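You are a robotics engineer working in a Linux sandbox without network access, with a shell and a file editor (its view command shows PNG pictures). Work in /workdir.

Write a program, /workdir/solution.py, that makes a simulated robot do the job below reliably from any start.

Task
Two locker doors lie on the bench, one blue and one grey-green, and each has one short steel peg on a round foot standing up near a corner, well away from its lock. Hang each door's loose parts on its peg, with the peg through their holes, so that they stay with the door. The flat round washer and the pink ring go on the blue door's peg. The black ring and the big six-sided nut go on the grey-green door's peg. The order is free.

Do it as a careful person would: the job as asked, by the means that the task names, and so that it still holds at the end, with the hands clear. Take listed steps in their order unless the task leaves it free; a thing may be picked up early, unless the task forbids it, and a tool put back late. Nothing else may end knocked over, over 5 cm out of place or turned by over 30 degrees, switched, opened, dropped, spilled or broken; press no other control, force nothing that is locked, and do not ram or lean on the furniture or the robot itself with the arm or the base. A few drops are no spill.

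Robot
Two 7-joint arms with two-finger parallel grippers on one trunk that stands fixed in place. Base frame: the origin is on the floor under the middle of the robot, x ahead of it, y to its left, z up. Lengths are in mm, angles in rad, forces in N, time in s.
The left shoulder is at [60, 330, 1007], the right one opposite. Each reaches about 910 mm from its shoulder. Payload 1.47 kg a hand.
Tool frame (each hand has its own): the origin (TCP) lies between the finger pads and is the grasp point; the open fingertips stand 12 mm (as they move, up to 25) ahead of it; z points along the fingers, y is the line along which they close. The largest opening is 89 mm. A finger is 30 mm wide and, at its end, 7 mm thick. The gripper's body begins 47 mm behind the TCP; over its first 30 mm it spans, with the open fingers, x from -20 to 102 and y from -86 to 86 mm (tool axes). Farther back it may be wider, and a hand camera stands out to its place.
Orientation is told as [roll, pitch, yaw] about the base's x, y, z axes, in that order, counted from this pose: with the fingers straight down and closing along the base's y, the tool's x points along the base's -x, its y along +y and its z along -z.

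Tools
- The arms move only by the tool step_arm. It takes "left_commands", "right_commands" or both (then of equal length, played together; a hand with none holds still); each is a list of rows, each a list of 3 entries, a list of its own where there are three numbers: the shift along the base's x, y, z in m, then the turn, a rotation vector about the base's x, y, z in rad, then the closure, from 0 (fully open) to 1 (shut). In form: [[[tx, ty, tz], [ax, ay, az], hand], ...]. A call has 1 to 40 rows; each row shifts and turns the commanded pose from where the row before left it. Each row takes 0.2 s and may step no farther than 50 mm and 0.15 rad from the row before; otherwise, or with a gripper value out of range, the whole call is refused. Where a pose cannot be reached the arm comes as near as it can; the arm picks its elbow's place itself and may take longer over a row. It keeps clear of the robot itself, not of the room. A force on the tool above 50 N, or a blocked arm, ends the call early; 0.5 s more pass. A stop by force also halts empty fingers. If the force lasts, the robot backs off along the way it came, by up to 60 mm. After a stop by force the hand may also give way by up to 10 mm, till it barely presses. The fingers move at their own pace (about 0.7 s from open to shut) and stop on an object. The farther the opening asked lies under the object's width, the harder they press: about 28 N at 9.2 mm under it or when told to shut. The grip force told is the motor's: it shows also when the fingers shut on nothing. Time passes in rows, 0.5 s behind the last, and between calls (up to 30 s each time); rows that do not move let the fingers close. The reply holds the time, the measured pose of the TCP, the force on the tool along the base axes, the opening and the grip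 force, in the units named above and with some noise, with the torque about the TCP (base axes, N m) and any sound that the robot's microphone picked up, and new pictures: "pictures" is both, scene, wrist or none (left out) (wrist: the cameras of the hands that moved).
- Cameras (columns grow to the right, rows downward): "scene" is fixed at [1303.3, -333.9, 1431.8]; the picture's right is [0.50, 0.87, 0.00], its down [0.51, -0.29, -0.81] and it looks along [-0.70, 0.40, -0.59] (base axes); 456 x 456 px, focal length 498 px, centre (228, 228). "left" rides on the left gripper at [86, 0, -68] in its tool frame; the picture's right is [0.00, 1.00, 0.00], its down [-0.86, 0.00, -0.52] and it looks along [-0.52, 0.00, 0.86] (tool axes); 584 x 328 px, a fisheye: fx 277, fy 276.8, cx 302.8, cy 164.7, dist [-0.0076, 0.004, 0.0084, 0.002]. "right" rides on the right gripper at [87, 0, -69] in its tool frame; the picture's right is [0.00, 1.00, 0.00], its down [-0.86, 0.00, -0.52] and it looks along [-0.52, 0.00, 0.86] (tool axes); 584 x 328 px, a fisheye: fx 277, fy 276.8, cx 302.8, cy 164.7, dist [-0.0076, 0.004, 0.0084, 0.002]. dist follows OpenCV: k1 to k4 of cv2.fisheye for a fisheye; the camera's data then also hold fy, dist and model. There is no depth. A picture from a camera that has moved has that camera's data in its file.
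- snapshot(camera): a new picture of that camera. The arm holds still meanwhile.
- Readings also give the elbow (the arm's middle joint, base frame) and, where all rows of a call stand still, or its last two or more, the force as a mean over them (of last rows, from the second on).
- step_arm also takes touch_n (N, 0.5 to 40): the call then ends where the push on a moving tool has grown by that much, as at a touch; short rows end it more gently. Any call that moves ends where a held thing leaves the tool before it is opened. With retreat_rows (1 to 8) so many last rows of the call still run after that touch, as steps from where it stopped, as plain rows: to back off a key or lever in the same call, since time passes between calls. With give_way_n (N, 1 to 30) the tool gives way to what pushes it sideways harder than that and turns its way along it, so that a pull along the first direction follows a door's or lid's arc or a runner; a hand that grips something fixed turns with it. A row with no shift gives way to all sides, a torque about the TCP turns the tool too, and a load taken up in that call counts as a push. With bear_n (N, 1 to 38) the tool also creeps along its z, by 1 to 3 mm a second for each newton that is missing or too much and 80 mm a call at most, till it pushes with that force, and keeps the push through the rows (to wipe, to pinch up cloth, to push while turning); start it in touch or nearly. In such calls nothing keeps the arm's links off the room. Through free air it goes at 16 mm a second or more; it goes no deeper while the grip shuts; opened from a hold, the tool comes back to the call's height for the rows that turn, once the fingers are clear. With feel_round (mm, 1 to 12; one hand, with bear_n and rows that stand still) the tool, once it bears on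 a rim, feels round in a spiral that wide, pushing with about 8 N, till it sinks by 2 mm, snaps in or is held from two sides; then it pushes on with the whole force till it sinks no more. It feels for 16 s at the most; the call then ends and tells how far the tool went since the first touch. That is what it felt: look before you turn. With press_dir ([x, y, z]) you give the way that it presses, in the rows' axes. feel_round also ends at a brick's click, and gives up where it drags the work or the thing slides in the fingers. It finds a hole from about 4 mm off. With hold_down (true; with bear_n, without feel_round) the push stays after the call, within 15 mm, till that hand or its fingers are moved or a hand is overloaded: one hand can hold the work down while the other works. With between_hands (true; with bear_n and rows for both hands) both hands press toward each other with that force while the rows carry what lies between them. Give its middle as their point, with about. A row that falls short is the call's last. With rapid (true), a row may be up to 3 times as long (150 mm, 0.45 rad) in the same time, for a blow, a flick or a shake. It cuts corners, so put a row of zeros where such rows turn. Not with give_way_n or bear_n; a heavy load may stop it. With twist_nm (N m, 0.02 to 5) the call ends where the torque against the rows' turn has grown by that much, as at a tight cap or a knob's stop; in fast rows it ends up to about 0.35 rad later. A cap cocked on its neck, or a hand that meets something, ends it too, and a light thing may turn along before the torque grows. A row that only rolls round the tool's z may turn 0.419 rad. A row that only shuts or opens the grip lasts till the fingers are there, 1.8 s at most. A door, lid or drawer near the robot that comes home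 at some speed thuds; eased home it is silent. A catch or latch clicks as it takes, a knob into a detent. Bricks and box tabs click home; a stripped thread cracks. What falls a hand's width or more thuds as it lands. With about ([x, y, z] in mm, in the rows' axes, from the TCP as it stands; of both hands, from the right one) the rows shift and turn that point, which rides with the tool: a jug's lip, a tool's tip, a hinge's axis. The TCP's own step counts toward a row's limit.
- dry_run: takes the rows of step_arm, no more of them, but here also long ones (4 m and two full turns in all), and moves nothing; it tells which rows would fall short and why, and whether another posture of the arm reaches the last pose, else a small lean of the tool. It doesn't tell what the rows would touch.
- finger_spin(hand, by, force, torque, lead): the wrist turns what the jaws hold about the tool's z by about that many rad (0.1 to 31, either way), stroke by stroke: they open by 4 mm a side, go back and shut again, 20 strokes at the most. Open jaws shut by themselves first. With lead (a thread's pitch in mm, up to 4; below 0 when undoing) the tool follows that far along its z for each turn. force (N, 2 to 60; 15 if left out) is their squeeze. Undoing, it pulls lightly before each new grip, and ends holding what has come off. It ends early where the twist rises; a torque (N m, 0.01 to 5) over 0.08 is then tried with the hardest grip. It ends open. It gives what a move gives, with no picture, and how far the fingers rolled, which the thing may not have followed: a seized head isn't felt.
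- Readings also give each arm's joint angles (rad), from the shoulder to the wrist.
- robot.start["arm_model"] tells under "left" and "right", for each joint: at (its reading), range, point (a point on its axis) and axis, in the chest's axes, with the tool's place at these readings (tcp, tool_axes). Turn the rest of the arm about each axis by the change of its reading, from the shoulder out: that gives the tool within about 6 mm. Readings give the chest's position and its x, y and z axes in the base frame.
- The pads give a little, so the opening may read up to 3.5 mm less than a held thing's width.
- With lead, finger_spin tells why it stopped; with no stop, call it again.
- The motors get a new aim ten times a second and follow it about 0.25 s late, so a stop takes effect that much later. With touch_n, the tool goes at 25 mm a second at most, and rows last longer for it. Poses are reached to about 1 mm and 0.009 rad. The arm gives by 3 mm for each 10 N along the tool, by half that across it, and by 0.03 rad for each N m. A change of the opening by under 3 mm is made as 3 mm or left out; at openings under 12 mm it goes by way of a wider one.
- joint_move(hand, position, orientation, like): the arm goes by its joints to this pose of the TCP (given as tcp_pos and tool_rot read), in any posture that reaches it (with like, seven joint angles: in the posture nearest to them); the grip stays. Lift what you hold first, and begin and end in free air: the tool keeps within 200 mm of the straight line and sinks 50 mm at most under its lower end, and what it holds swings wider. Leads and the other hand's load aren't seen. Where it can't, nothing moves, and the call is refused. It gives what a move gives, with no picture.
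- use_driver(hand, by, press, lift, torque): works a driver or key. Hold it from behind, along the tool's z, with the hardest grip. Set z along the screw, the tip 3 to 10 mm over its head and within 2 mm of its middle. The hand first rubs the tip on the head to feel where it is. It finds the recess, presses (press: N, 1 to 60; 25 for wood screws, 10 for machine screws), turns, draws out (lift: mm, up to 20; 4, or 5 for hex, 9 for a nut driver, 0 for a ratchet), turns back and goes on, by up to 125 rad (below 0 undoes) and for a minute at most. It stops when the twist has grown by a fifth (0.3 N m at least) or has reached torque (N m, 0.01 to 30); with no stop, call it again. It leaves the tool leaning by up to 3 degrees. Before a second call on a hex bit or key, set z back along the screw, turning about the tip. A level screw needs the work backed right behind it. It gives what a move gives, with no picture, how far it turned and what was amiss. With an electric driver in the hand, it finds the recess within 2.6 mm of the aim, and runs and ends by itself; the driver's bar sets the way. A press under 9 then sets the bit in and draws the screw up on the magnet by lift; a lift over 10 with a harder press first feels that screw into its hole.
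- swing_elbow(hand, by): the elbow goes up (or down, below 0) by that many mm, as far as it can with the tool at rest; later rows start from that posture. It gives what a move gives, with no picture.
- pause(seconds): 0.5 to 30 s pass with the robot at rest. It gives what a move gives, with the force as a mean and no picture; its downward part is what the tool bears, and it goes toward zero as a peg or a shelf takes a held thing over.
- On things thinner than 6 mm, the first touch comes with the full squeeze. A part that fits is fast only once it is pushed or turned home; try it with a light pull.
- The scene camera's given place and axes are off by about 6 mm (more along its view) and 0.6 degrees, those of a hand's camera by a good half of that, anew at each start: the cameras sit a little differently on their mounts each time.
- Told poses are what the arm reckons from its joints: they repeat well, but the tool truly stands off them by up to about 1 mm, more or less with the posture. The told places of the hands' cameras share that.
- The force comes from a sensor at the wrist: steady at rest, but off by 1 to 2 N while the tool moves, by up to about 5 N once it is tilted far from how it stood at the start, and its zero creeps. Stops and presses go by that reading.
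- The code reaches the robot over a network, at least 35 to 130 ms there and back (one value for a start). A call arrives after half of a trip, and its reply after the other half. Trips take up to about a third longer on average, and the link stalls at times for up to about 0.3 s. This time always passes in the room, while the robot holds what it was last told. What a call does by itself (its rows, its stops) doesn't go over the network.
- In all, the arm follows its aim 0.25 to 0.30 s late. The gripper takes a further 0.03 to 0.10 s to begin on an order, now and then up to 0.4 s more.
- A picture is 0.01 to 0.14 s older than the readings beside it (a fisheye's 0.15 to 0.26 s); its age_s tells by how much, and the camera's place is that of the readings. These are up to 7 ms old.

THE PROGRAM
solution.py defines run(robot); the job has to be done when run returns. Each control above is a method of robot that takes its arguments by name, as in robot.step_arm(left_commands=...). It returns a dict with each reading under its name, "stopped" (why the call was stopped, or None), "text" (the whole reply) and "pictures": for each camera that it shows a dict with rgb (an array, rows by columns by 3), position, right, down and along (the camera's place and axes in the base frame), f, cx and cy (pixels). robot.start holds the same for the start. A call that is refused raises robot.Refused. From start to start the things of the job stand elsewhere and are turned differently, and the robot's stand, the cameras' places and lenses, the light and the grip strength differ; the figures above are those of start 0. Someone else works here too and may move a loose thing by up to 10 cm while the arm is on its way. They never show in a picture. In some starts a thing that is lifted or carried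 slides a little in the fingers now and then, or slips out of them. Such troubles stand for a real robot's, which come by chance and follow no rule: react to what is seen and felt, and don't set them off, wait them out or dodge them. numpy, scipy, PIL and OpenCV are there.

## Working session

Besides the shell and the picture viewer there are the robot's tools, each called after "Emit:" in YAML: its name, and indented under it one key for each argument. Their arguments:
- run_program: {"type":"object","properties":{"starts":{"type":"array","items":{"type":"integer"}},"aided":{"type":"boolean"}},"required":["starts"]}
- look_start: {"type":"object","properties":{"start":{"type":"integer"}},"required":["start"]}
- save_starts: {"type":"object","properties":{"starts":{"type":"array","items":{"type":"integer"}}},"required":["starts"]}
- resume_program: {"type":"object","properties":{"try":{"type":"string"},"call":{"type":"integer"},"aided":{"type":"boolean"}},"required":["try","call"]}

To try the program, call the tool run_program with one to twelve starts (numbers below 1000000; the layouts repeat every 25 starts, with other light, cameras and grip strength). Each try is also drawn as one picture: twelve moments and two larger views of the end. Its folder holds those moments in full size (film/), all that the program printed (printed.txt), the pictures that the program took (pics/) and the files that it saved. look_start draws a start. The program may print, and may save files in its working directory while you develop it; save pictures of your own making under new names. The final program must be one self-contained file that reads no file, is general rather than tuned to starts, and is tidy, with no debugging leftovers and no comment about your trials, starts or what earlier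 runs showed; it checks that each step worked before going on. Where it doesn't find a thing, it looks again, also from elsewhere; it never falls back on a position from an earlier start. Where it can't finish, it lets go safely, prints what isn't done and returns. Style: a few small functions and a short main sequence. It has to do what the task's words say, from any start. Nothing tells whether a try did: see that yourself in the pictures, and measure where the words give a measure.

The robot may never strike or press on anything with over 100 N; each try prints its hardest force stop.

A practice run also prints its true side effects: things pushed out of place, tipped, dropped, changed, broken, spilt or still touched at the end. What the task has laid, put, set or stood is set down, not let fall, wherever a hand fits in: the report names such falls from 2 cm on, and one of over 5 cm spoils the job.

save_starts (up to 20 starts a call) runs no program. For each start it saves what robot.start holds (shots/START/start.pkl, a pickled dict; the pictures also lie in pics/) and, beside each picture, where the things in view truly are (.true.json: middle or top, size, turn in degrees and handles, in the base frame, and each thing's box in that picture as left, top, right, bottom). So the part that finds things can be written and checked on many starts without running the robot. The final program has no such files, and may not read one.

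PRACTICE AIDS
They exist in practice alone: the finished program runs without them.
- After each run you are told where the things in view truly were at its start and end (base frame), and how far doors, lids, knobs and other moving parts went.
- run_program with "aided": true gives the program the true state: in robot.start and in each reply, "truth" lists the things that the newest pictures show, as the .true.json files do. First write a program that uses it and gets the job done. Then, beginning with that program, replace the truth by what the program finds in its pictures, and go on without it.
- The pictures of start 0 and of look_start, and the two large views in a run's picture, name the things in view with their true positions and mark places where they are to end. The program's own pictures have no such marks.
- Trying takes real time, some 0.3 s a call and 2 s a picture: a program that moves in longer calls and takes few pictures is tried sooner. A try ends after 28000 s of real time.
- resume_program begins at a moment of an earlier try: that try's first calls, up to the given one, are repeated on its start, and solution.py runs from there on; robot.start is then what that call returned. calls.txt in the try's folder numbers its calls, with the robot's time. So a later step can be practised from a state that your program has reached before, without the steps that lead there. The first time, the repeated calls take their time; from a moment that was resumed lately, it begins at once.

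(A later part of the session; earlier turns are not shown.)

```bash
cd /workdir; python3 -c "
import pickle, numpy as np, json, cv2
from PIL import Image
names=['washer','handle ring','black handle ring','big nut',\"blue locker door's stay stud\",\"teal locker door's stay stud\"]
rows=[]
for i in [0,1,3,4,6,7,8,9,10,11]:
    im=pickle.load(open(f'shots/{i}/start.pkl','rb'))['pictures']['scene']['rgb']
    im=np.pad(im,((30,30),(30,30),(0,0)))
    T={t['name']:t for t in json.load(open(f'shots/{i}/pics/000_scene.true.json'))['things']}
    r=[]
    for n in names:
        b=T[n]['box']; cx=(b[0]+b[2])//2+30; cy=(b[1]+b[3])//2+30
        r.append(cv2.resize(im[cy-18:cy+18,cx-18:cx+18],(180,180),interpolation=cv2.INTER_CUBIC))
    rows.append(np.vstack(r))
Image.fromarray(np.hstack(rows)).save('/tmp/z.png')
"
```

```text
(no output)
```

View /tmp/z.png

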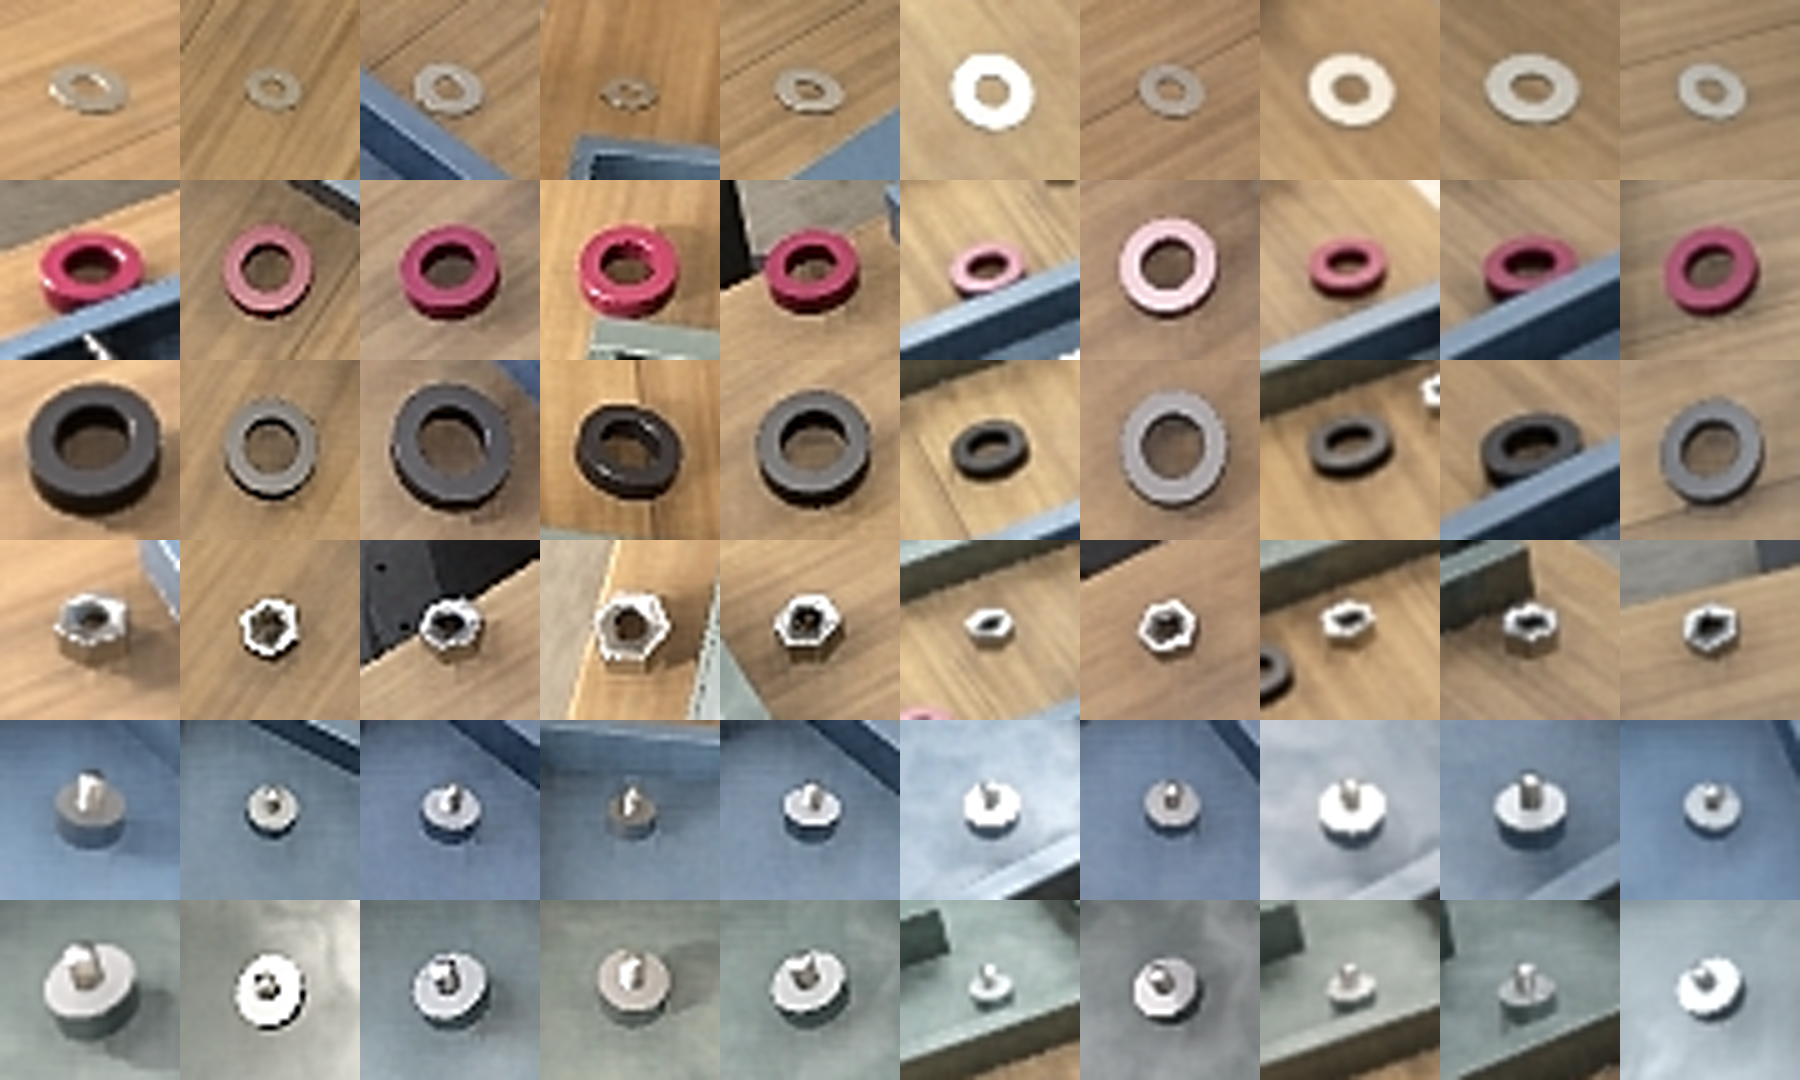

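```bash
mkdir -p /workdir/dev; cd /workdir; cat > dev/common.py <<'EOF'
import numpy as np, pickle
from scipy.spatial.transform import Rotation as Rot
R0=np.diag([-1.,1,-1])
SH={'left':np.array([60,330,1007.]),'right':np.array([60,-330,1007.])}
def axes(psi,th):
    c,s,ct,st=np.cos(psi),np.sin(psi),np.cos(th),np.sin(th)
    return np.array([[ct*c,ct*s,st],[s,-c,0],[st*c,st*s,-ct]]).T
class Arm:
    def __init__(s,robot,side):
        s.r=robot; s.side=side; s.st=robot.start; s.grip=0.; s.log=[]
    def g(s,k): return s.st[f'{s.side}_{k}']
    @property
    def p(s): return np.array(s.g('tcp_pos'))
    @property
    def R(s): return Rot.from_euler('xyz',s.g('tool_rot')).as_matrix()@R0
    def rows(s,rows,**k):
        for i in range(0,len(rows),40):
            s.st=s.r.step_arm(**{s.side+'_commands':rows[i:i+40]},**k)
            if s.st['stopped']: print('STOP',s.st['stopped']); break
    def move(s,p,R=None,step=40,rv=None,**k):
        d=np.array(p)-s.p
        if rv is None: rv=np.zeros(3) if R is None else Rot.from_matrix(R@s.R.T).as_rotvec()
        n=int(max(1,np.ceil(np.linalg.norm(d)/step),np.ceil(np.linalg.norm(rv)/.14)))
        s.rows([[list(d/n/1000),list(rv/n),s.grip]]*n,**k)
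        e=0 if R is None else np.linalg.norm(Rot.from_matrix(R@s.R.T).as_rotvec())
        print(s.side,'move',np.round(p,1),'err',np.round(s.p-p,1),round(e,4),'q',s.g('joint angles'),'elb',s.g('elbow'),'t',s.st['time_s'])
    def flip(s):
        q7=s.g('joint angles')[6]
        a=q7 if s.side=='right' else -q7
        s.move(s.p,rv=np.array([0,0,a]))
    def setgap(s,gap):
        s.grip=1-gap/89.
        s.rows([[[0,0,0],[0,0,0],s.grip]]); print('gap',gap,s.g('finger_gap'),s.g('grasp_force'))
    def shot(s,tag):
        r=s.r.snapshot(camera=s.side)
        pic=dict(r['pictures'][s.side]); pic.update(tag=tag,p=s.p,R=s.R,gap=s.g('finger_gap'),side=s.side,truth=r.get('truth'))
        s.log.append(pic); return pic
EOF
cat > solution.py <<'EOF'
import sys; sys.path.insert(0,'/workdir/dev')
exec(open('/workdir/dev/common.py').read())
def run(robot):
    tr=robot.start['truth']
    print(type(tr), str(tr)[:300])
    things=tr if isinstance(tr,list) else tr['things']
    T={t['name']:np.array(t['centre']) for t in things}
    a=Arm(robot,'right')
    a.flip()
    for y in (-400,-150):
        a.move([680,y,1030],axes(0,.54)); pic=a.shot('survey')
    print(pic.keys())
    for n in ["teal locker door's stay stud",'black handle ring','big nut','handle ring']:
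        c=T[n]; d=c-SH['right']; psi=np.arctan2(d[1],d[0]); h=np.array([np.cos(psi),np.sin(psi),0])
        a.move(c-h*10+[0,0,75],axes(psi,.6)); a.shot(n)
        if 'stud' in n:
            a.move(c-h*10+[0,0,45],axes(psi,.6)); a.shot(n)
            a.move(c-h*20+[0,0,42],axes(psi,0)); a.shot(n)
            a.move(c-h*10+[0,0,75],axes(psi,.6))
    a.move([690,-180,860],axes(0.1,0))
    for gap in (70,50,40,33,24,0):
        a.setgap(gap); a.shot('gap')
        a.move([690,-180,815],axes(0.1,0))
        a.move([690,-180,785],step=2,touch_n=3)
        print(gap,a.st['text'])if gap==70 else print(gap,a.p,a.g('ft_force'))
        r=robot.pause(seconds=.5); a.st=r; print('  rest',a.p,a.g('ft_force'))
        a.move([690,-180,830])
    pickle.dump(a.log,open('log.pkl','wb'))
EOF
```

```text
(no output)
```

Emit:
run_program:
  starts: [0]
  aided: true

```text
start 0: the program ran to its end; ended at 62 s after 55 calls; force stops 0; side effects: none; picture: runs/002_start0/film.png
truly, at the start (base frame, mm): washer middle [722.0, 383.0, 781.0], turned 85.0 degrees; blue locker door's stay stud middle [754.0, 145.0, 796.0], turned -90.0 degrees; handle ring middle [624.0, 8.0, 786.0], turned -152.0 degrees; black handle ring middle [850.0, -165.0, 786.0], turned -94.0 degrees; teal locker door's stay stud middle [754.0, -325.0, 796.0], turned -90.0 degrees; big nut middle [692.0, -120.0, 786.0], turned -154.0 degrees; near latch rod of the blue locker door middle [756.0, -13.0, 793.0], slid to 0.0 (shut 0.0, open 16.0)
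truly, at the end (base frame, mm): washer middle [722.0, 383.0, 781.0], turned 85.0 degrees; blue locker door's stay stud middle [754.0, 145.0, 796.0], turned -90.0 degrees; handle ring middle [624.0, 8.0, 786.0], turned -152.0 degrees; black handle ring middle [850.0, -165.0, 786.0], turned -94.0 degrees; teal locker door's stay stud middle [754.0, -325.0, 796.0], turned -90.0 degrees; big nut middle [692.0, -120.0, 786.0], turned -154.0 degrees; near latch rod of the blue locker door middle [756.0, -13.0, 793.0], slid to 0.0 (shut 0.0, open 16.0); middle bench drawer middle [740.0, -190.0, 650.0], slid to 0.0 (shut 0.0, open 328.0); latch spindle of the blue locker door middle [894.0, 15.0, 809.0], turned to 0.0 degrees (shut 0.0, open 60.0); near latch rod of the teal locker door middle [756.0, -483.0, 793.0], slid to 0.0 (shut 0.0, open 16.0); blue locker door middle [894.0, 60.0, 795.0], turned -90.0 degrees; teal locker door middle [894.0, -410.0, 795.0], turned -90.0 degrees; lock cover middle [894.0, -455.0, 804.0], turned -90.0 degrees; far latch rod of the blue locker door middle [1032.0, -13.0, 793.0], slid to -0.0 (shut 0.0, open 16.0)
truly, parts that move: near latch rod of the blue locker door slides from 0 (shut) to 16 (open) mm: 0 at the start, 0 to 0 on the way, 0 at the end; near latch rod of the teal locker door slides from 0 (shut) to 16 (open) mm: 0 at the start, 0 to 0 on the way, 0 at the end; middle bench drawer slides from 0 (shut) to 328 (open) mm: 0 at the start, 0 to 0 on the way, 0 at the end; far latch rod of the teal locker door slides from 0 (shut) to 16 (open) mm: 0 at the start, 0 to 0 on the way, 0 at the end; latch spindle of the blue locker door turns from 0 (shut) to 60 (open) degrees: 0 at the start, 0 to 0 on the way, 0 at the end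; far latch rod of the blue locker door slides from 0 (shut) to 16 (open) mm: -0 at the start, -0 to -0 on the way, -0 at the end; right bench drawer slides from 0 (shut) to 328 (open) mm: 0 at the start, 0 to 0 on the way, 0 at the end; left bench drawer slides from 0 (shut) to 328 (open) mm: 0 at the start, 0 to 0 on the way, 0 at the end
 pose now lies on the row's line, as far along as the tool got
right move [ 690 -180  785] err [ 0.2  0.4 20.3] 0 q [0.574, 0.85, -0.49, 1.36, 0.422, 1.037, -0.091] elb [283.9, -215.0, 1165.9] t 42.6
40 [ 690.2 -179.6  805.3] [-0.1, -0.2, 0.7]
  rest [ 690.2 -179.6  805.3] [-0.1, -0.2, 0.4]
right move [ 690 -180  830] err [-0.2 -0.7 -0.2] 0 q [0.578, 0.808, -0.499, 1.356, 0.403, 1.073, -0.084] elb [278.2, -218.1, 1176.0] t 44.6
gap 33 32.8 0.0
right move [ 690 -180  815] err [0.5 0.3 0.9] 0.0045 q [0.567, 0.833, -0.487, 1.353, 0.414, 1.056, -0.087] elb [281.9, -217.1, 1170.0] t 46.6
STOP stopped in row 7 (right hand): the force on the tool changed by as much as was asked; the commanded pose now lies on the row's line, as far along as the tool got
right move [ 690 -180  785] err [ 0.4  0.8 20.9] 0 q [0.565, 0.846, -0.48, 1.358, 0.417, 1.037, -0.089] elb [283.9, -215.9, 1165.9] t 48.5
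33 [ 690.4 -179.2  805.9] [0.1, -0.3, 0.6]
  rest [ 690.3 -179.2  805.9] [-0.1, -0.3, 0.4]
right move [ 690 -180  830] err [0.1 0.  0.1] 0 q [0.565, 0.812, -0.487, 1.346, 0.4, 1.082, -0.08] elb [279.2, -220.1, 1174.9] t 50.6
gap 24 23.9 0.1
right move [ 690 -180  815] err [0.4 0.  0.3] 0.0045 q [0.564, 0.833, -0.48, 1.351, 0.4, 1.058, -0.079] elb [283.0, -218.1, 1170.0] t 52.5
STOP stopped in row 7 (right hand): the force on the tool changed by as much as was asked; the commanded pose now lies on the row's line, as far along as the tool got
right move [ 690 -180  785] err [ 0.3  0.  21.3] 0 q [0.56, 0.846, -0.473, 1.354, 0.403, 1.04, -0.08] elb [284.7, -217.0, 1165.9] t 54.5
24 [ 690.3 -180.   806.3] [0.1, -0.1, 0.9]
  rest [ 690.3 -180.   806.3] [0.0, -0.1, 0.6]
right move [ 690 -180  830] err [-1.  -0.3 -0.3] 0 q [0.565, 0.808, -0.482, 1.349, 0.386, 1.082, -0.072] elb [278.9, -219.8, 1176.1] t 56.4
gap 0 0.0 22.3
right move [ 690 -180  815] err [0.2 0.1 0.1] 0.0032 q [0.557, 0.827, -0.468, 1.361, 0.398, 1.045, -0.08] elb [282.1, -219.0, 1171.0] t 58.5
STOP stopped in row 7 (right hand): the force on the tool changed by as much as was asked; the commanded pose now lies on the row's line, as far along as the tool got
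right move [ 690 -180  785] err [ 0.6  0.  20.4] 0 q [0.553, 0.841, -0.461, 1.363, 0.401, 1.028, -0.084] elb [285.1, -219.1, 1167.1] t 60.5
0 [ 690.6 -180.   805.4] [0.1, 0.1, 0.8]
  rest [ 690.6 -180.1  805.4] [-0.1, 0.0, 0.6]
right move [ 690 -180  830] err [-0.4 -0.3 -0.6] 0 q [0.557, 0.803, -0.469, 1.356, 0.384, 1.07, -0.073] elb [278.9, -222.0, 1177.0] t 62.4
```

```bash
cd /workdir; ls runs/002_start0 runs/002_start0/pics; head -60 runs/002_start0/printed.txt | cut -c1-260; python3 -c "
import pickle, numpy as np
from PIL import Image
L=pickle.load(open('runs/002_start0/log.pkl','rb'))
ims=[p['rgb'] for p in L]
print(len(ims))
Image.fromarray(np.vstack([np.hstack(ims[i:i+3]) for i in range(0,12,3)])).save('/tmp/a.png')
"
```

```text
runs/002_start0:
calls.txt
film
film.png
log.pkl
pics
printed.txt
solution.py

runs/002_start0/pics:
000_left.json
000_left.png
000_right.json
000_right.png
000_scene.json
000_scene.png
004_right.json
004_right.png
006_right.json
006_right.png
009_right.json
009_right.png
011_right.json
011_right.png
013_right.json
013_right.png
017_right.json
017_right.png
019_right.json
019_right.png
022_right.json
022_right.png
025_right.json
025_right.png
032_right.json
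032_right.png
039_right.json
039_right.png
046_right.json
046_right.png
053_right.json
053_right.png
060_right.json
060_right.png
<class 'list'> [{'name': 'washer', 'centre': [722.0, 383.0, 781.0], 'size': [33.0, 33.0, 3.0], 'yaw': 85.0, 'tilt': 0, 'foot_top_z': [780.0, 783.0]}, {'name': "blue locker door's stay stud", 'centre': [754.0, 145.0, 796.0], 'size': [26.0, 25.0, 26.0], 'yaw': -
right move [ 429.9 -170.8 1050.6] err [0.2 0.  0. ] 0 q [1.035, -0.307, -0.541, 2.065, -0.161, 1.346, -0.161] elb [60.1, -383.0, 1299.8] t 4.2
right move [ 680 -400 1030] err [ 0.4 -0.5 -0.2] 0.0058 q [0.714, 0.22, -0.899, 1.888, 0.428, 0.607, -0.421] elb [159.2, -297.9, 1285.9] t 6.9
right move [ 680 -150 1030] err [-0.3 -0.4  0.7] 0.0034 q [1.122, 0.33, -0.897, 1.791, 0.159, 0.621, 0.213] elb [152.0, -235.1, 1273.9] t 9.0
dict_keys(['position', 'right', 'down', 'along', 'f', 'cx', 'cy', 'fy', 'dist', 'model', 'age_s', 'rgb', 'tag', 'p', 'R', 'gap', 'side', 'truth'])
right move [ 744.  -325.1  871. ] err [0.3 2.  0. ] 0.0071 q [0.419, 0.588, -0.407, 1.819, 0.693, 0.223, -0.497] elb [253.8, -266.9, 1224.1] t 11.9
right move [ 744.  -325.1  841. ] err [-0.2 -0.3 -0.6] 0.0047 q [0.34, 0.634, -0.309, 1.819, 0.749, 0.154, -0.576] elb [266.9, -274.0, 1214.1] t 13.7
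right move [ 734.  -325.1  838. ] err [-0.3 -0.7 -0.4] 0.0029 q [0.305, 0.913, -0.506, 1.15, 0.426, 1.178, -0.201] elb [314.9, -276.0, 1150.1] t 15.5
right move [ 744.  -325.1  871. ] err [ 0.3 -0.3  1.3] 0.0052 q [0.4, 0.581, -0.387, 1.822, 0.716, 0.215, -0.531] elb [253.0, -269.9, 1224.9] t 17.4
right move [ 840.2 -167.   861. ] err [ 0.3  0.1 -1.6] 0.0105 q [0.466, 0.974, -0.393, 1.187, 0.553, 0.466, -0.295] elb [310.1, -226.9, 1130.8] t 19.1
right move [ 682.5 -123.2  861. ] err [-0.9 -0.6  0.3] 0.0035 q [0.648, 0.504, -0.286, 1.958, 0.67, 0.119, -0.525] elb [217.1, -230.0, 1239.0] t 20.8
right move [615.4   2.9 861. ] err [ 1.5 -0.2  0.2] 0.0061 q [0.812, 0.48, -0.229, 1.993, 0.597, 0.094, -0.48] elb [193.1, -207.0, 1243.0] t 23.1
right move [ 690 -180  860] err [-0.3  1.  -0.3] 0.0034 q [0.599, 0.791, -0.546, 1.312, 0.415, 1.155, -0.084] elb [272.9, -216.9, 1181.0] t 25.0
gap 70 69.9 0.1
right move [ 690 -180  815] err [0.9 0.  0.3] 0.0052 q [0.585, 0.841, -0.515, 1.351, 0.44, 1.061, -0.103] elb [281.8, -214.1, 1168.1] t 28.0
STOP stopped in row 8 (right hand): the force on the tool changed by as much as was asked; the commanded pose now lies on the row's line, as far along as the tool got
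right move [ 690 -180  785] err [ 0.5  0.5 19.1] 0 q [0.581, 0.855, -0.506, 1.36, 0.447, 1.04, -0.105] elb [284.0, -213.0, 1165.1] t 30.2
70 time_s: 30.2
left_tcp_pos: [444.0, 676.0, 1021.9]
left_tool_rot: [0.002, -0.002, 0.0]
left_ft_force: [0.4, 0.1, -0.5]
left_ft_torque: [-0.01, 0.06, 0.0]
left_finger_gap: 88.8
left_grasp_force: 0.0
left_joint angles: [-0.26, 0.147, -0.511, 1.726, 0.073, 1.285, 2.354]
left_elbow: [139.1, 377.1, 1290.1]
right_tcp_pos: [690.5, -179.5, 804.1]
right_tool_rot: [-0.007, 0.0, -3.042]
right_ft_force: [0.0, -0.2, 1.0]
right_ft_torque: [0.03, 0.0, 0.0]
right_finger_gap: 69.9
right_grasp_force: 0.1
right_joint angles: [0.581, 0.855, -0.506, 1.36, 0.447, 1.04, -0.105]
right_elbow: [284.0, -213.0, 1165.1]
right joints allow a turn about the tool's z of: [3.316, -3.491]
chest position: [-0.0, 0.0, 1006.9]
chest axes: [[1.0, 0.0, 0.0], [0.0, 1.0, 0.0], [0.0, 0.0, 1.0]]
stopped in row 8 (right hand): the force on the tool changed by as much as was asked; the commanded pose now lies on the row's line, as far along as the tool got
  rest [ 690.5 -179.5  804.2] [-0.2, 0.0, 0.7]
right move [ 690 -180  830] err [-1.4 -0.8 -0.9] 0 q [0.586, 0.815, -0.517, 1.354, 0.426, 1.082, -0.094] elb [278.0, -215.9, 1175.0] t 32.2
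gap 50 50.0 0.1
right move [ 690 -180  815] err [ 0.3 -0.1  0.3] 0.0045 q [0.581, 0.841, -0.508, 1.349, 0.426, 1.065, -0.093] elb [282.0, -215.1, 1167.9] t 34.4
STOP stopped in row 8 (right hand): the force on the tool changed by as much as was asked; the commanded pose now lies on the row's line, as far along as the tool got
right move [ 690 -180  785] err [-0.4  0.  19.1] 0 q [0.578, 0.853, -0.499, 1.358, 0.431, 1.042, -0.096] elb [283.9, -214.0, 1165.1] t 36.5
50 [ 689.6 -180.   804.1] [-0.1, -0.1, 0.7]
  rest [ 689.6 -179.9  804.2] [-0.1, 0.0, 0.5]
right move [ 690 -180  830] err [0.3 0.1 0.6] 0 q [0.579, 0.819, -0.508, 1.34, 0.41, 1.091, -0.084] elb [279.0, -216.9, 1174.0] t 38.6
gap 40 39.9 0.0
right move [ 690 -180  815] err [0.2 0.3 0.9] 0.002 q [0.578, 0.834, -0.499, 1.354, 0.417, 1.058, -0.087] elb [282.0, -216.0, 1169.0] t 40.5
STOP stopped in row 7 (right hand): the force on the tool changed by as much as was asked; the commanded pose now lies on the row's line, as far along as the tool got
right move [ 690 -180  785] err [ 0.2  0.4 20.3] 0 q [0.574, 0.85, -0.49, 1.36, 0.422, 1.037, -0.091] elb [283.9, -215.0, 1165.9] t 42.6
40 [ 690.2 -179.6  805.3] [-0.1, -0.2, 0.7]
  rest [ 690.2 -179.6  805.3] [-0.1, -0.2, 0.4]
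right move [ 690 -180  830] err [-0.2 -0.7 -0.2] 0 q [0.578, 0.808, -0.499, 1.356, 0.403, 1.073, -0.084] elb [278.2, -218.1, 1176.0] t 44.6
gap 33 32.8 0.0
right move [ 690 -180  815] err [0.5 0.3 0.9] 0.0045 q [0.567, 0.833, -0.487, 1.353, 0.414, 1.056, -0.087] elb [281.9, -217.1, 1170.0] t 46.6
STOP stopped in row 7 (right hand): the force on the tool changed by as much as was asked; the commanded pose now lies on the row's line, as far along as the tool got
right move [ 690 -180  785] err [ 0.4  0.8 20.9] 0 q [0.565, 0.846, -0.48, 1.358, 0.417, 1.037, -0.089] elb [283.9, -215.9, 1165.9] t 48.5
33 [ 690.4 -179.2  805.9] [0.1, -0.3, 0.6]
  rest [ 690.3 -179.2  805.9] [-0.1, -0.3, 0.4]
14
```

View /tmp/a.png

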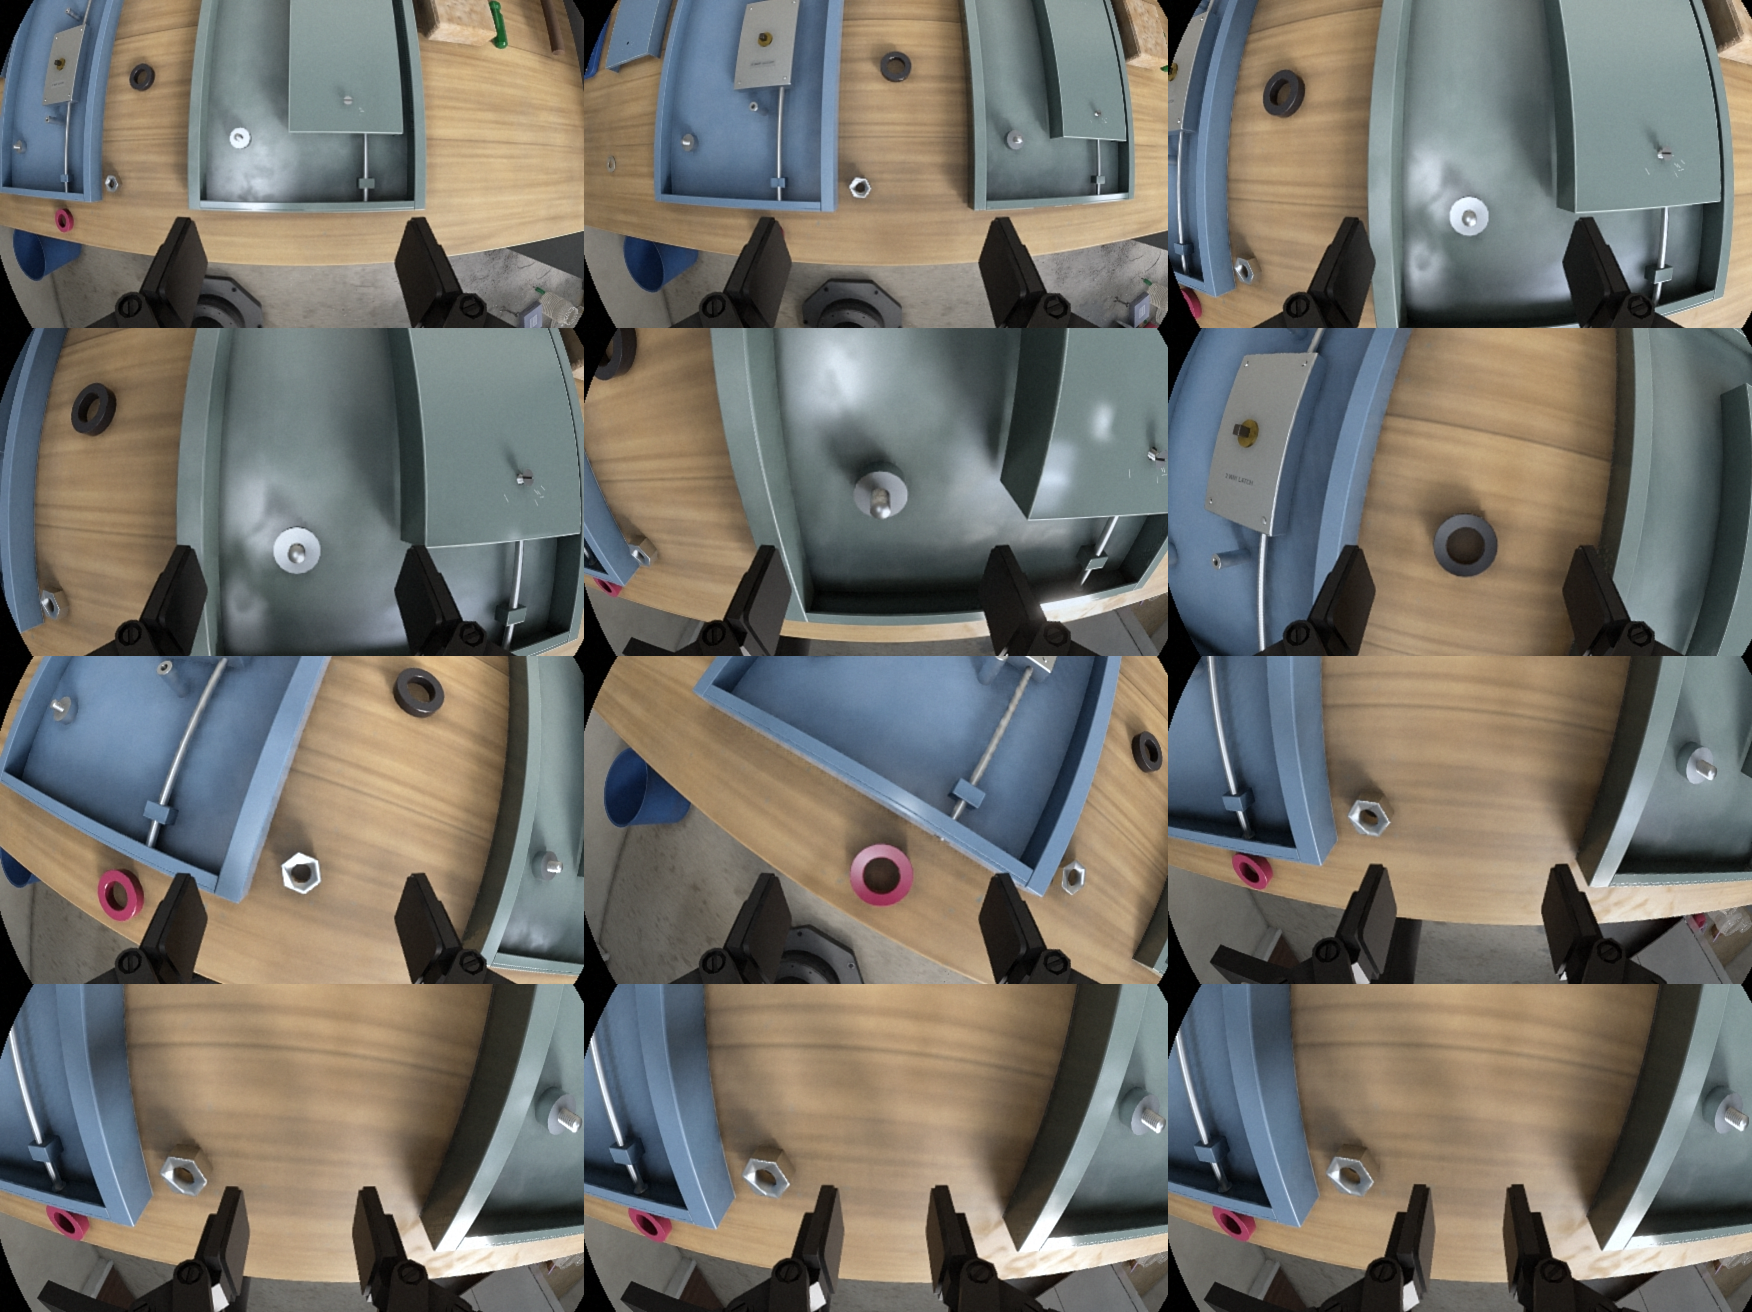

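```bash
cd /workdir; cat > dev/cam.py <<'EOF'
import numpy as np, cv2
def project(pic,P):
    d=np.asarray(P,float)-pic['position']
    x,y,z=d@pic['right'],d@pic['down'],d@pic['along']
    if 'dist' not in pic: return np.stack([pic['cx']+pic['f']*x/z,pic['cy']+pic['f']*y/z],-1)
    r=np.hypot(x,y)+1e-9; t=np.arctan2(r,z); k=pic['dist']
    td=t*(1+k[0]*t**2+k[1]*t**4+k[2]*t**6+k[3]*t**8)
    return np.stack([pic['cx']+pic['f']*td*x/r,pic['cy']+pic['fy']*td*y/r],-1)
def rect(pic,c,z,half,s):
    n=int(2*half*s)+1; u=np.linspace(half,-half,n)
    X,Y=np.meshgrid(c[0]+u,c[1]+u,indexing='ij')
    uv=project(pic,np.stack([X,Y,np.full_like(X,z)],-1)).astype(np.float32)
    return cv2.remap(pic['rgb'],uv[...,0],uv[...,1],cv2.INTER_CUBIC)
EOF
python3 -c "
import sys; sys.path.insert(0,'dev')
from cam import *
import pickle
from PIL import Image
L=pickle.load(open('runs/002_start0/log.pkl','rb'))
items=[(2,(754,-325),793),(3,(754,-325),793),(4,(754,-325),793),(10,(754,-325),793),(5,(850,-165),792),(6,(692,-120),793),(7,(624,8),792),(9,(692,-120),793)]
ims=[]
for i,c,z in items:
    im=rect(L[i],c,z,27.5,8).copy()
    for k in range(-25,26,5):
        p=int(220+k*8); cv2.line(im,(p,0),(p,8),(255,255,0)); cv2.line(im,(0,p),(8,p),(255,255,0))
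    cv2.drawMarker(im,(220,220),(0,255,0))
    ims.append(im)
Image.fromarray(np.vstack([np.hstack(ims[:4]),np.hstack(ims[4:])])).save('/tmp/a.png')
for p in L[:3]: print(p['R'].T@(p['position']-p['p']), p['R'].T@p['along'],p['age_s'])
"
```

```text
[ 86.70071465   0.59552582 -70.31643783] [-0.51798304 -0.00089458  0.85539569] 0.179
[ 85.94785296  -0.64027463 -69.83506726] [-0.51798913 -0.00140239  0.85538851] 0.176
[ 86.30567495   0.65581713 -70.42691514] [-0.51671635 -0.00162562  0.85621684] 0.173
```

View /tmp/a.png

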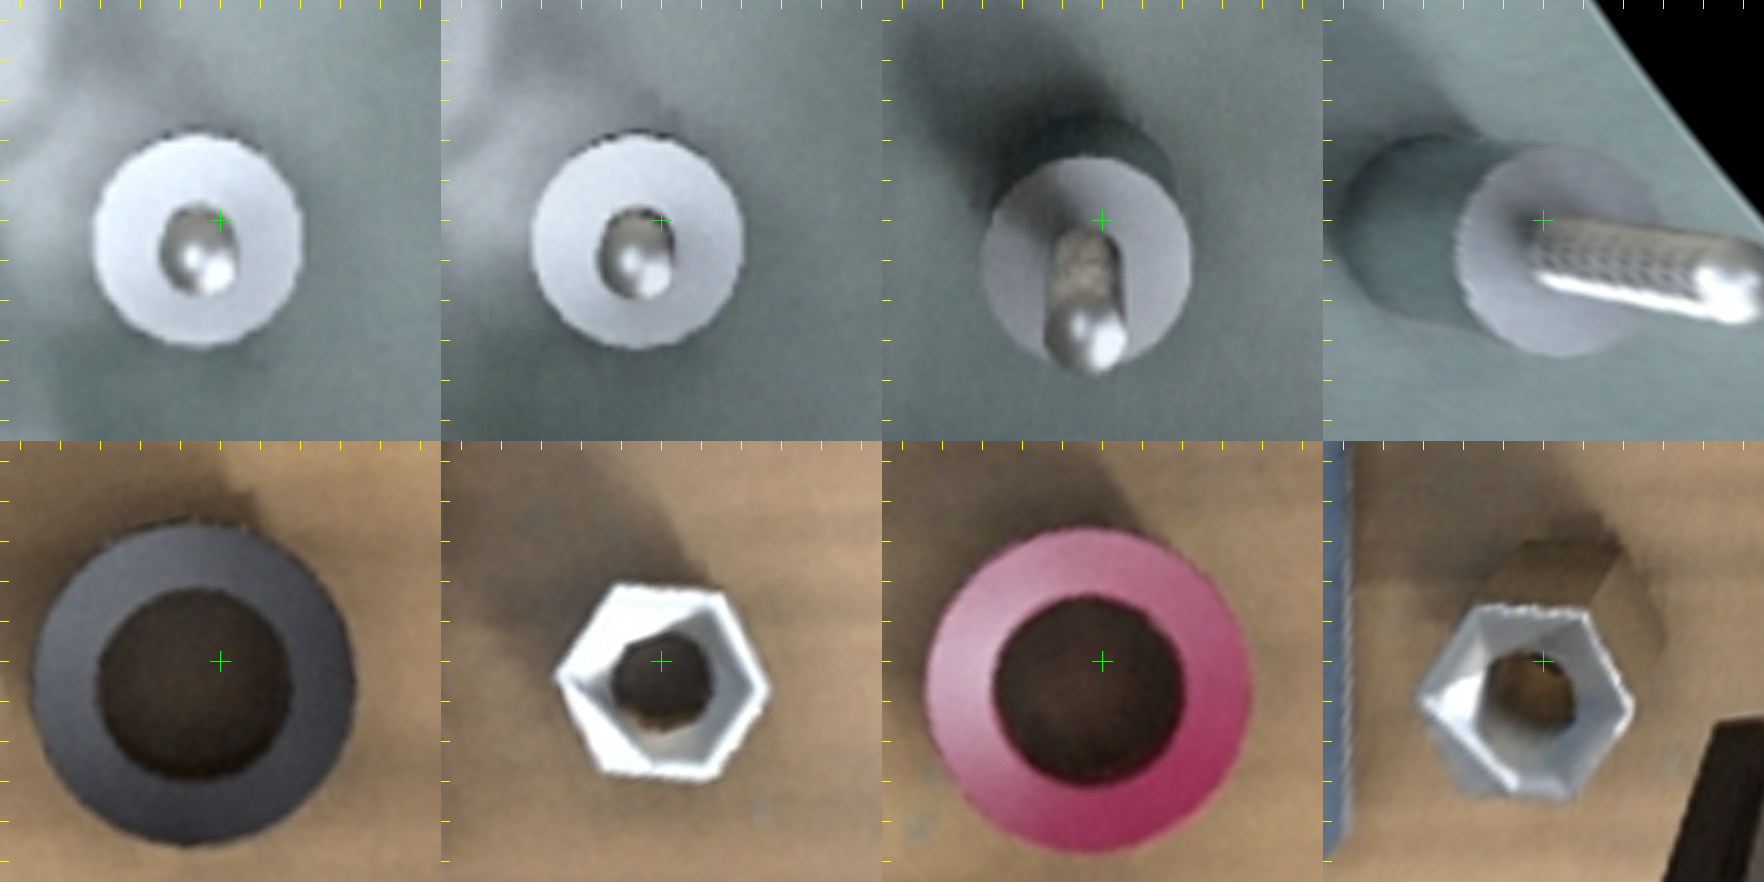

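```bash
cd /workdir; cat > solution.py <<'EOF'
exec(open('/workdir/dev/common.py').read())
def truth(r): return {t['name']:t for t in r['truth']}
def run(robot):
    T={n:np.array(t['centre']) for n,t in truth(robot.start).items()}
    Y={n:t.get('yaw') for n,t in truth(robot.start).items()}
    a=Arm(robot,'right'); a.flip()
    peg=T["teal locker door's stay stud"]
    def touch(xy,z0,z1,R,tag):
        a.move([*xy,z0],R); a.move([*xy,z0],R); a.move([*xy,z1],step=1,touch_n=2); print('TOUCH',tag,a.p,a.g('ft_force')); z=a.p[2]; return z
    R=axes(0,0)
    a.move([700,-200,900],R); a.setgap(0)
    for xy,z0,tag in [((700,-190),815,'bench'),((720,-325),820,'floor'),((754,-325),845,'peg'),((754+24,-325),830,'foot')]:
        a.move([*xy,860],R); touch(xy,z0,z0-25,R,tag); a.move([*xy,860],R)
    def show(tag):
        p=a.shot(tag)
        for t in p['truth']:
            if t['name'] in('big nut','black handle ring'): print('   TRUE',tag,t['name'],t['centre'],t['tilt'],t['foot_top_z'],t['yaw'])
    def carry(n,psi,th,gap,tip):
        c=T[n]; R=axes(psi,th)
        off=R@np.array([-15*(th>0),0,tip])
        a.move(c-off+[0,0,70],R); a.setgap(gap); show('over')
        z=touch((c-off)[:2],780-off[2]+6,780-off[2]-6,R,n)
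        a.move([*(c-off)[:2],z+1.2],R)
        a.grip=1; a.rows([[[0,0,0],[0,0,0],1]]); print('GRIP',a.g('finger_gap'),a.g('grasp_force'),a.g('ft_force')); show('grip')
        a.move(a.p+[0,0,55]); show('lift')
        R=axes(0,th); off=R@np.array([-15*(th>0),0,tip])
        a.move([*(peg-off)[:2],z+55],R); show('peg')
        zz=touch((peg-off)[:2],z+36,z+5,R,'hang'); print('part bottom',780+zz-z-1.2); show('down')
        a.setgap(gap); show('open'); a.move(a.p+[0,0,50]); show('away')
    carry('big nut',np.radians(Y['big nut']+180-30+30)*0+np.radians(-4),0,34,26)
    carry('black handle ring',.2,.5,55,25)
    pickle.dump(a.log,open('log.pkl','wb'))
EOF
sed -i "s/carry('big nut',.*/carry('big nut',np.radians(26),0,34,26)/" solution.py
```

```text
(no output)
```

Emit:
run_program:
  starts: [0]
  aided: true

```text
start 0: the program ran to its end; ended at 80 s after 65 calls; force stops 0; side effects: none; picture: runs/003_start0/film.png
truly, at the start (base frame, mm): washer middle [722.0, 383.0, 781.0], turned 85.0 degrees; blue locker door's stay stud middle [754.0, 145.0, 796.0], turned -90.0 degrees; handle ring middle [624.0, 8.0, 786.0], turned -152.0 degrees; black handle ring middle [850.0, -165.0, 786.0], turned -94.0 degrees; teal locker door's stay stud middle [754.0, -325.0, 796.0], turned -90.0 degrees; big nut middle [692.0, -120.0, 786.0], turned -154.0 degrees; near latch rod of the blue locker door middle [756.0, -13.0, 793.0], slid to 0.0 (shut 0.0, open 16.0)
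truly, at the end (base frame, mm): washer middle [722.0, 383.0, 781.0], turned 85.0 degrees; blue locker door's stay stud middle [754.0, 145.0, 796.0], turned -90.0 degrees; handle ring middle [624.0, 8.0, 786.0], turned -152.0 degrees; black handle ring middle [753.0, -327.0, 814.0], turned -106.0 degrees; teal locker door's stay stud middle [754.0, -325.0, 796.0], turned -90.0 degrees; big nut middle [754.0, -327.0, 801.0], turned 180.0 degrees; slotted screw middle [794.0, -455.0, 822.0], turned 90.0 degrees; near latch rod of the teal locker door middle [756.0, -483.0, 793.0], slid to 0.0 (shut 0.0, open 16.0); teal locker door middle [894.0, -410.0, 795.0], turned -90.0 degrees; lock cover middle [894.0, -455.0, 804.0], turned -90.0 degrees; middle bench drawer middle [740.0, -190.0, 650.0], slid to 0.0 (shut 0.0, open 328.0); slotted screw middle [994.0, -455.0, 817.0], turned -90.0 degrees; near latch rod of the blue locker door middle [756.0, -13.0, 793.0], slid to 0.0 (shut 0.0, open 16.0); far latch rod of the teal locker door middle [1032.0, -483.0, 793.0], slid to 0.0 (shut 0.0, open 16.0); latch spindle of the blue locker door middle [894.0, 15.0, 809.0], turned to 0.0 degrees (shut 0.0, open 60.0); hardwood block middle [974.0, -635.0, 805.0], turned -177.0 degrees
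truly, parts that move: near latch rod of the blue locker door slides from 0 (shut) to 16 (open) mm: 0 at the start, 0 to 0 on the way, 0 at the end; middle bench drawer slides from 0 (shut) to 328 (open) mm: 0 at the start, 0 to 0 on the way, 0 at the end; latch spindle of the blue locker door turns from 0 (shut) to 60 (open) degrees: 0 at the start, 0 to 0 on the way, 0 at the end; near latch rod of the teal locker door slides from 0 (shut) to 16 (open) mm: 0 at the start, 0 to 0 on the way, 0 at the end; far latch rod of the blue locker door slides from 0 (shut) to 16 (open) mm: -0 at the start, -0 to -0 on the way, 0 at the end; right bench drawer slides from 0 (shut) to 328 (open) mm: 0 at the start, 0 to 0 on the way, 0 at the end; far latch rod of the teal locker door slides from 0 (shut) to 16 (open) mm: 0 at the start, 0 to 0 on the way, 0 at the end
anged by as much as was asked; the commanded pose now lies on the row's line, as far along as the tool got
right move [ 851.2 -164.8  803.1] err [0.  0.1 4.5] 0 q [0.408, 1.166, -0.398, 0.93, 0.524, 0.623, -0.213] elb [333.1, -233.9, 1078.0] t 67.3
TOUCH black handle ring [ 851.2 -164.7  807.6] [0.5, 0.6, 1.2]
right move [ 851.2 -164.8  808.8] err [ 0.  -0.1 -0.5] 0.006 q [0.405, 1.164, -0.393, 0.93, 0.524, 0.623, -0.225] elb [333.1, -235.0, 1078.8] t 68.1
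GRIP 39.3 27.4 [0.7, 0.7, 2.7]
   TRUE grip black handle ring [850.0, -167.0, 786.0] 0 [780.0, 792.0] -94.0
   TRUE grip big nut [754.0, -327.0, 801.0] 0 [795.0, 808.0] 180.0
right move [ 850.9 -165.1  865.1] err [ 0.1  0.6 -0.7] 0 q [0.415, 1.072, -0.41, 0.942, 0.494, 0.695, -0.208] elb [325.1, -236.1, 1105.0] t 71.3
   TRUE lift black handle ring [850.0, -167.0, 840.0] 0 [834.0, 847.0] -94.0
   TRUE lift big nut [754.0, -327.0, 801.0] 0 [795.0, 808.0] 180.0
right move [ 755.2 -325.   862.6] err [-0.8 -0.6 -0.9] 0.0056 q [0.414, 0.656, -0.456, 1.698, 0.604, 0.396, -0.4] elb [267.1, -264.0, 1209.8] t 73.2
   TRUE peg black handle ring [753.0, -328.0, 838.0] 0 [832.0, 844.0] -106.0
   TRUE peg big nut [754.0, -327.0, 801.0] 0 [795.0, 808.0] 180.0
right move [ 755.2 -325.   843.6] err [ 0.6  0.4 -0.2] 0.005 q [0.4, 0.689, -0.429, 1.696, 0.623, 0.353, -0.407] elb [274.0, -262.9, 1203.2] t 74.3
right move [ 755.2 -325.   843.6] err [ 0.6  0.  -0.1] 0.005 q [0.4, 0.689, -0.429, 1.696, 0.623, 0.354, -0.408] elb [274.0, -262.9, 1203.2] t 75.2
STOP stopped in row 9 (right hand): the force on the tool changed by as much as was asked; the commanded pose now lies on the row's line, as far along as the tool got
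right move [ 755.2 -325.   812.6] err [-0.1  0.  25.2] 0 q [0.393, 0.696, -0.419, 1.702, 0.63, 0.34, -0.415] elb [276.0, -263.9, 1201.0] t 77.6
TOUCH hang [ 755.1 -325.   837.8] [0.0, 1.1, 1.1]
part bottom 808.9999999999999
   TRUE down black handle ring [753.0, -327.0, 814.0] 0 [808.0, 820.0] -106.0
   TRUE down big nut [754.0, -327.0, 801.0] 0 [795.0, 808.0] 180.0
gap 55 55.2 0.0
   TRUE open black handle ring [753.0, -327.0, 814.0] 0 [808.0, 820.0] -106.0
   TRUE open big nut [754.0, -327.0, 801.0] 0 [795.0, 808.0] 180.0
right move [ 755.1 -325.   887.8] err [-0.3 -0.3 -0.1] 0 q [0.438, 0.616, -0.49, 1.693, 0.555, 0.436, -0.351] elb [258.0, -264.9, 1218.9] t 79.8
   TRUE away black handle ring [753.0, -327.0, 814.0] 0 [808.0, 820.0] -106.0
   TRUE away big nut [754.0, -327.0, 801.0] 0 [795.0, 808.0] 180.0
```

```bash
cd /workdir; grep -E "TOUCH|GRIP|bottom|TRUE.*nut" runs/003_start0/printed.txt | cut -c1-200; python3 -c "
import pickle, numpy as np
from PIL import Image
L=pickle.load(open('runs/003_start0/log.pkl','rb'))
import cv2
ims=[cv2.resize(p['rgb'][128:328,200:400],None,fx=1.25,fy=1.25,interpolation=cv2.INTER_CUBIC) for p in L]
Image.fromarray(np.vstack([np.hstack(ims[i:i+7]) for i in range(0,14,7)])).save('/tmp/a.png')
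"
```

```text
TOUCH bench [ 699.2 -189.6  805.5] [0.0, -0.1, 0.9]
TOUCH floor [ 720.6 -324.6  808.4] [-0.5, 0.2, 0.5]
TOUCH peg [ 753.9 -324.3  834.5] [-0.3, -0.2, 1.2]
TOUCH foot [ 778.3 -325.2  820.6] [0.0, -0.3, 0.6]
   TRUE over big nut [692.0, -120.0, 786.0] 0 [780.0, 793.0] -154.0
TOUCH big nut [ 692.  -119.8  812.8] [0.0, -1.2, -0.4]
GRIP 23.9 27.7 [-0.3, -0.2, 0.0]
   TRUE grip big nut [692.0, -121.0, 787.0] 0 [780.0, 793.0] -154.0
   TRUE lift big nut [692.0, -121.0, 841.0] 0 [835.0, 848.0] -154.0
   TRUE peg big nut [754.0, -325.0, 841.0] 0 [834.0, 847.0] -180.0
TOUCH hang [ 754.1 -325.   828.8] [0.0, -0.2, 0.8]
part bottom 794.8
   TRUE down big nut [754.0, -327.0, 802.0] 0 [795.0, 808.0] 180.0
   TRUE open big nut [754.0, -327.0, 801.0] 0 [795.0, 808.0] 180.0
   TRUE away big nut [754.0, -327.0, 801.0] 0 [795.0, 808.0] 180.0
   TRUE over big nut [754.0, -327.0, 801.0] 0 [795.0, 808.0] 180.0
TOUCH black handle ring [ 851.2 -164.7  807.6] [0.5, 0.6, 1.2]
GRIP 39.3 27.4 [0.7, 0.7, 2.7]
   TRUE grip big nut [754.0, -327.0, 801.0] 0 [795.0, 808.0] 180.0
   TRUE lift big nut [754.0, -327.0, 801.0] 0 [795.0, 808.0] 180.0
   TRUE peg big nut [754.0, -327.0, 801.0] 0 [795.0, 808.0] 180.0
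TOUCH hang [ 755.1 -325.   837.8] [0.0, 1.1, 1.1]
part bottom 808.9999999999999
   TRUE down big nut [754.0, -327.0, 801.0] 0 [795.0, 808.0] 180.0
   TRUE open big nut [754.0, -327.0, 801.0] 0 [795.0, 808.0] 180.0
   TRUE away big nut [754.0, -327.0, 801.0] 0 [795.0, 808.0] 180.0
```

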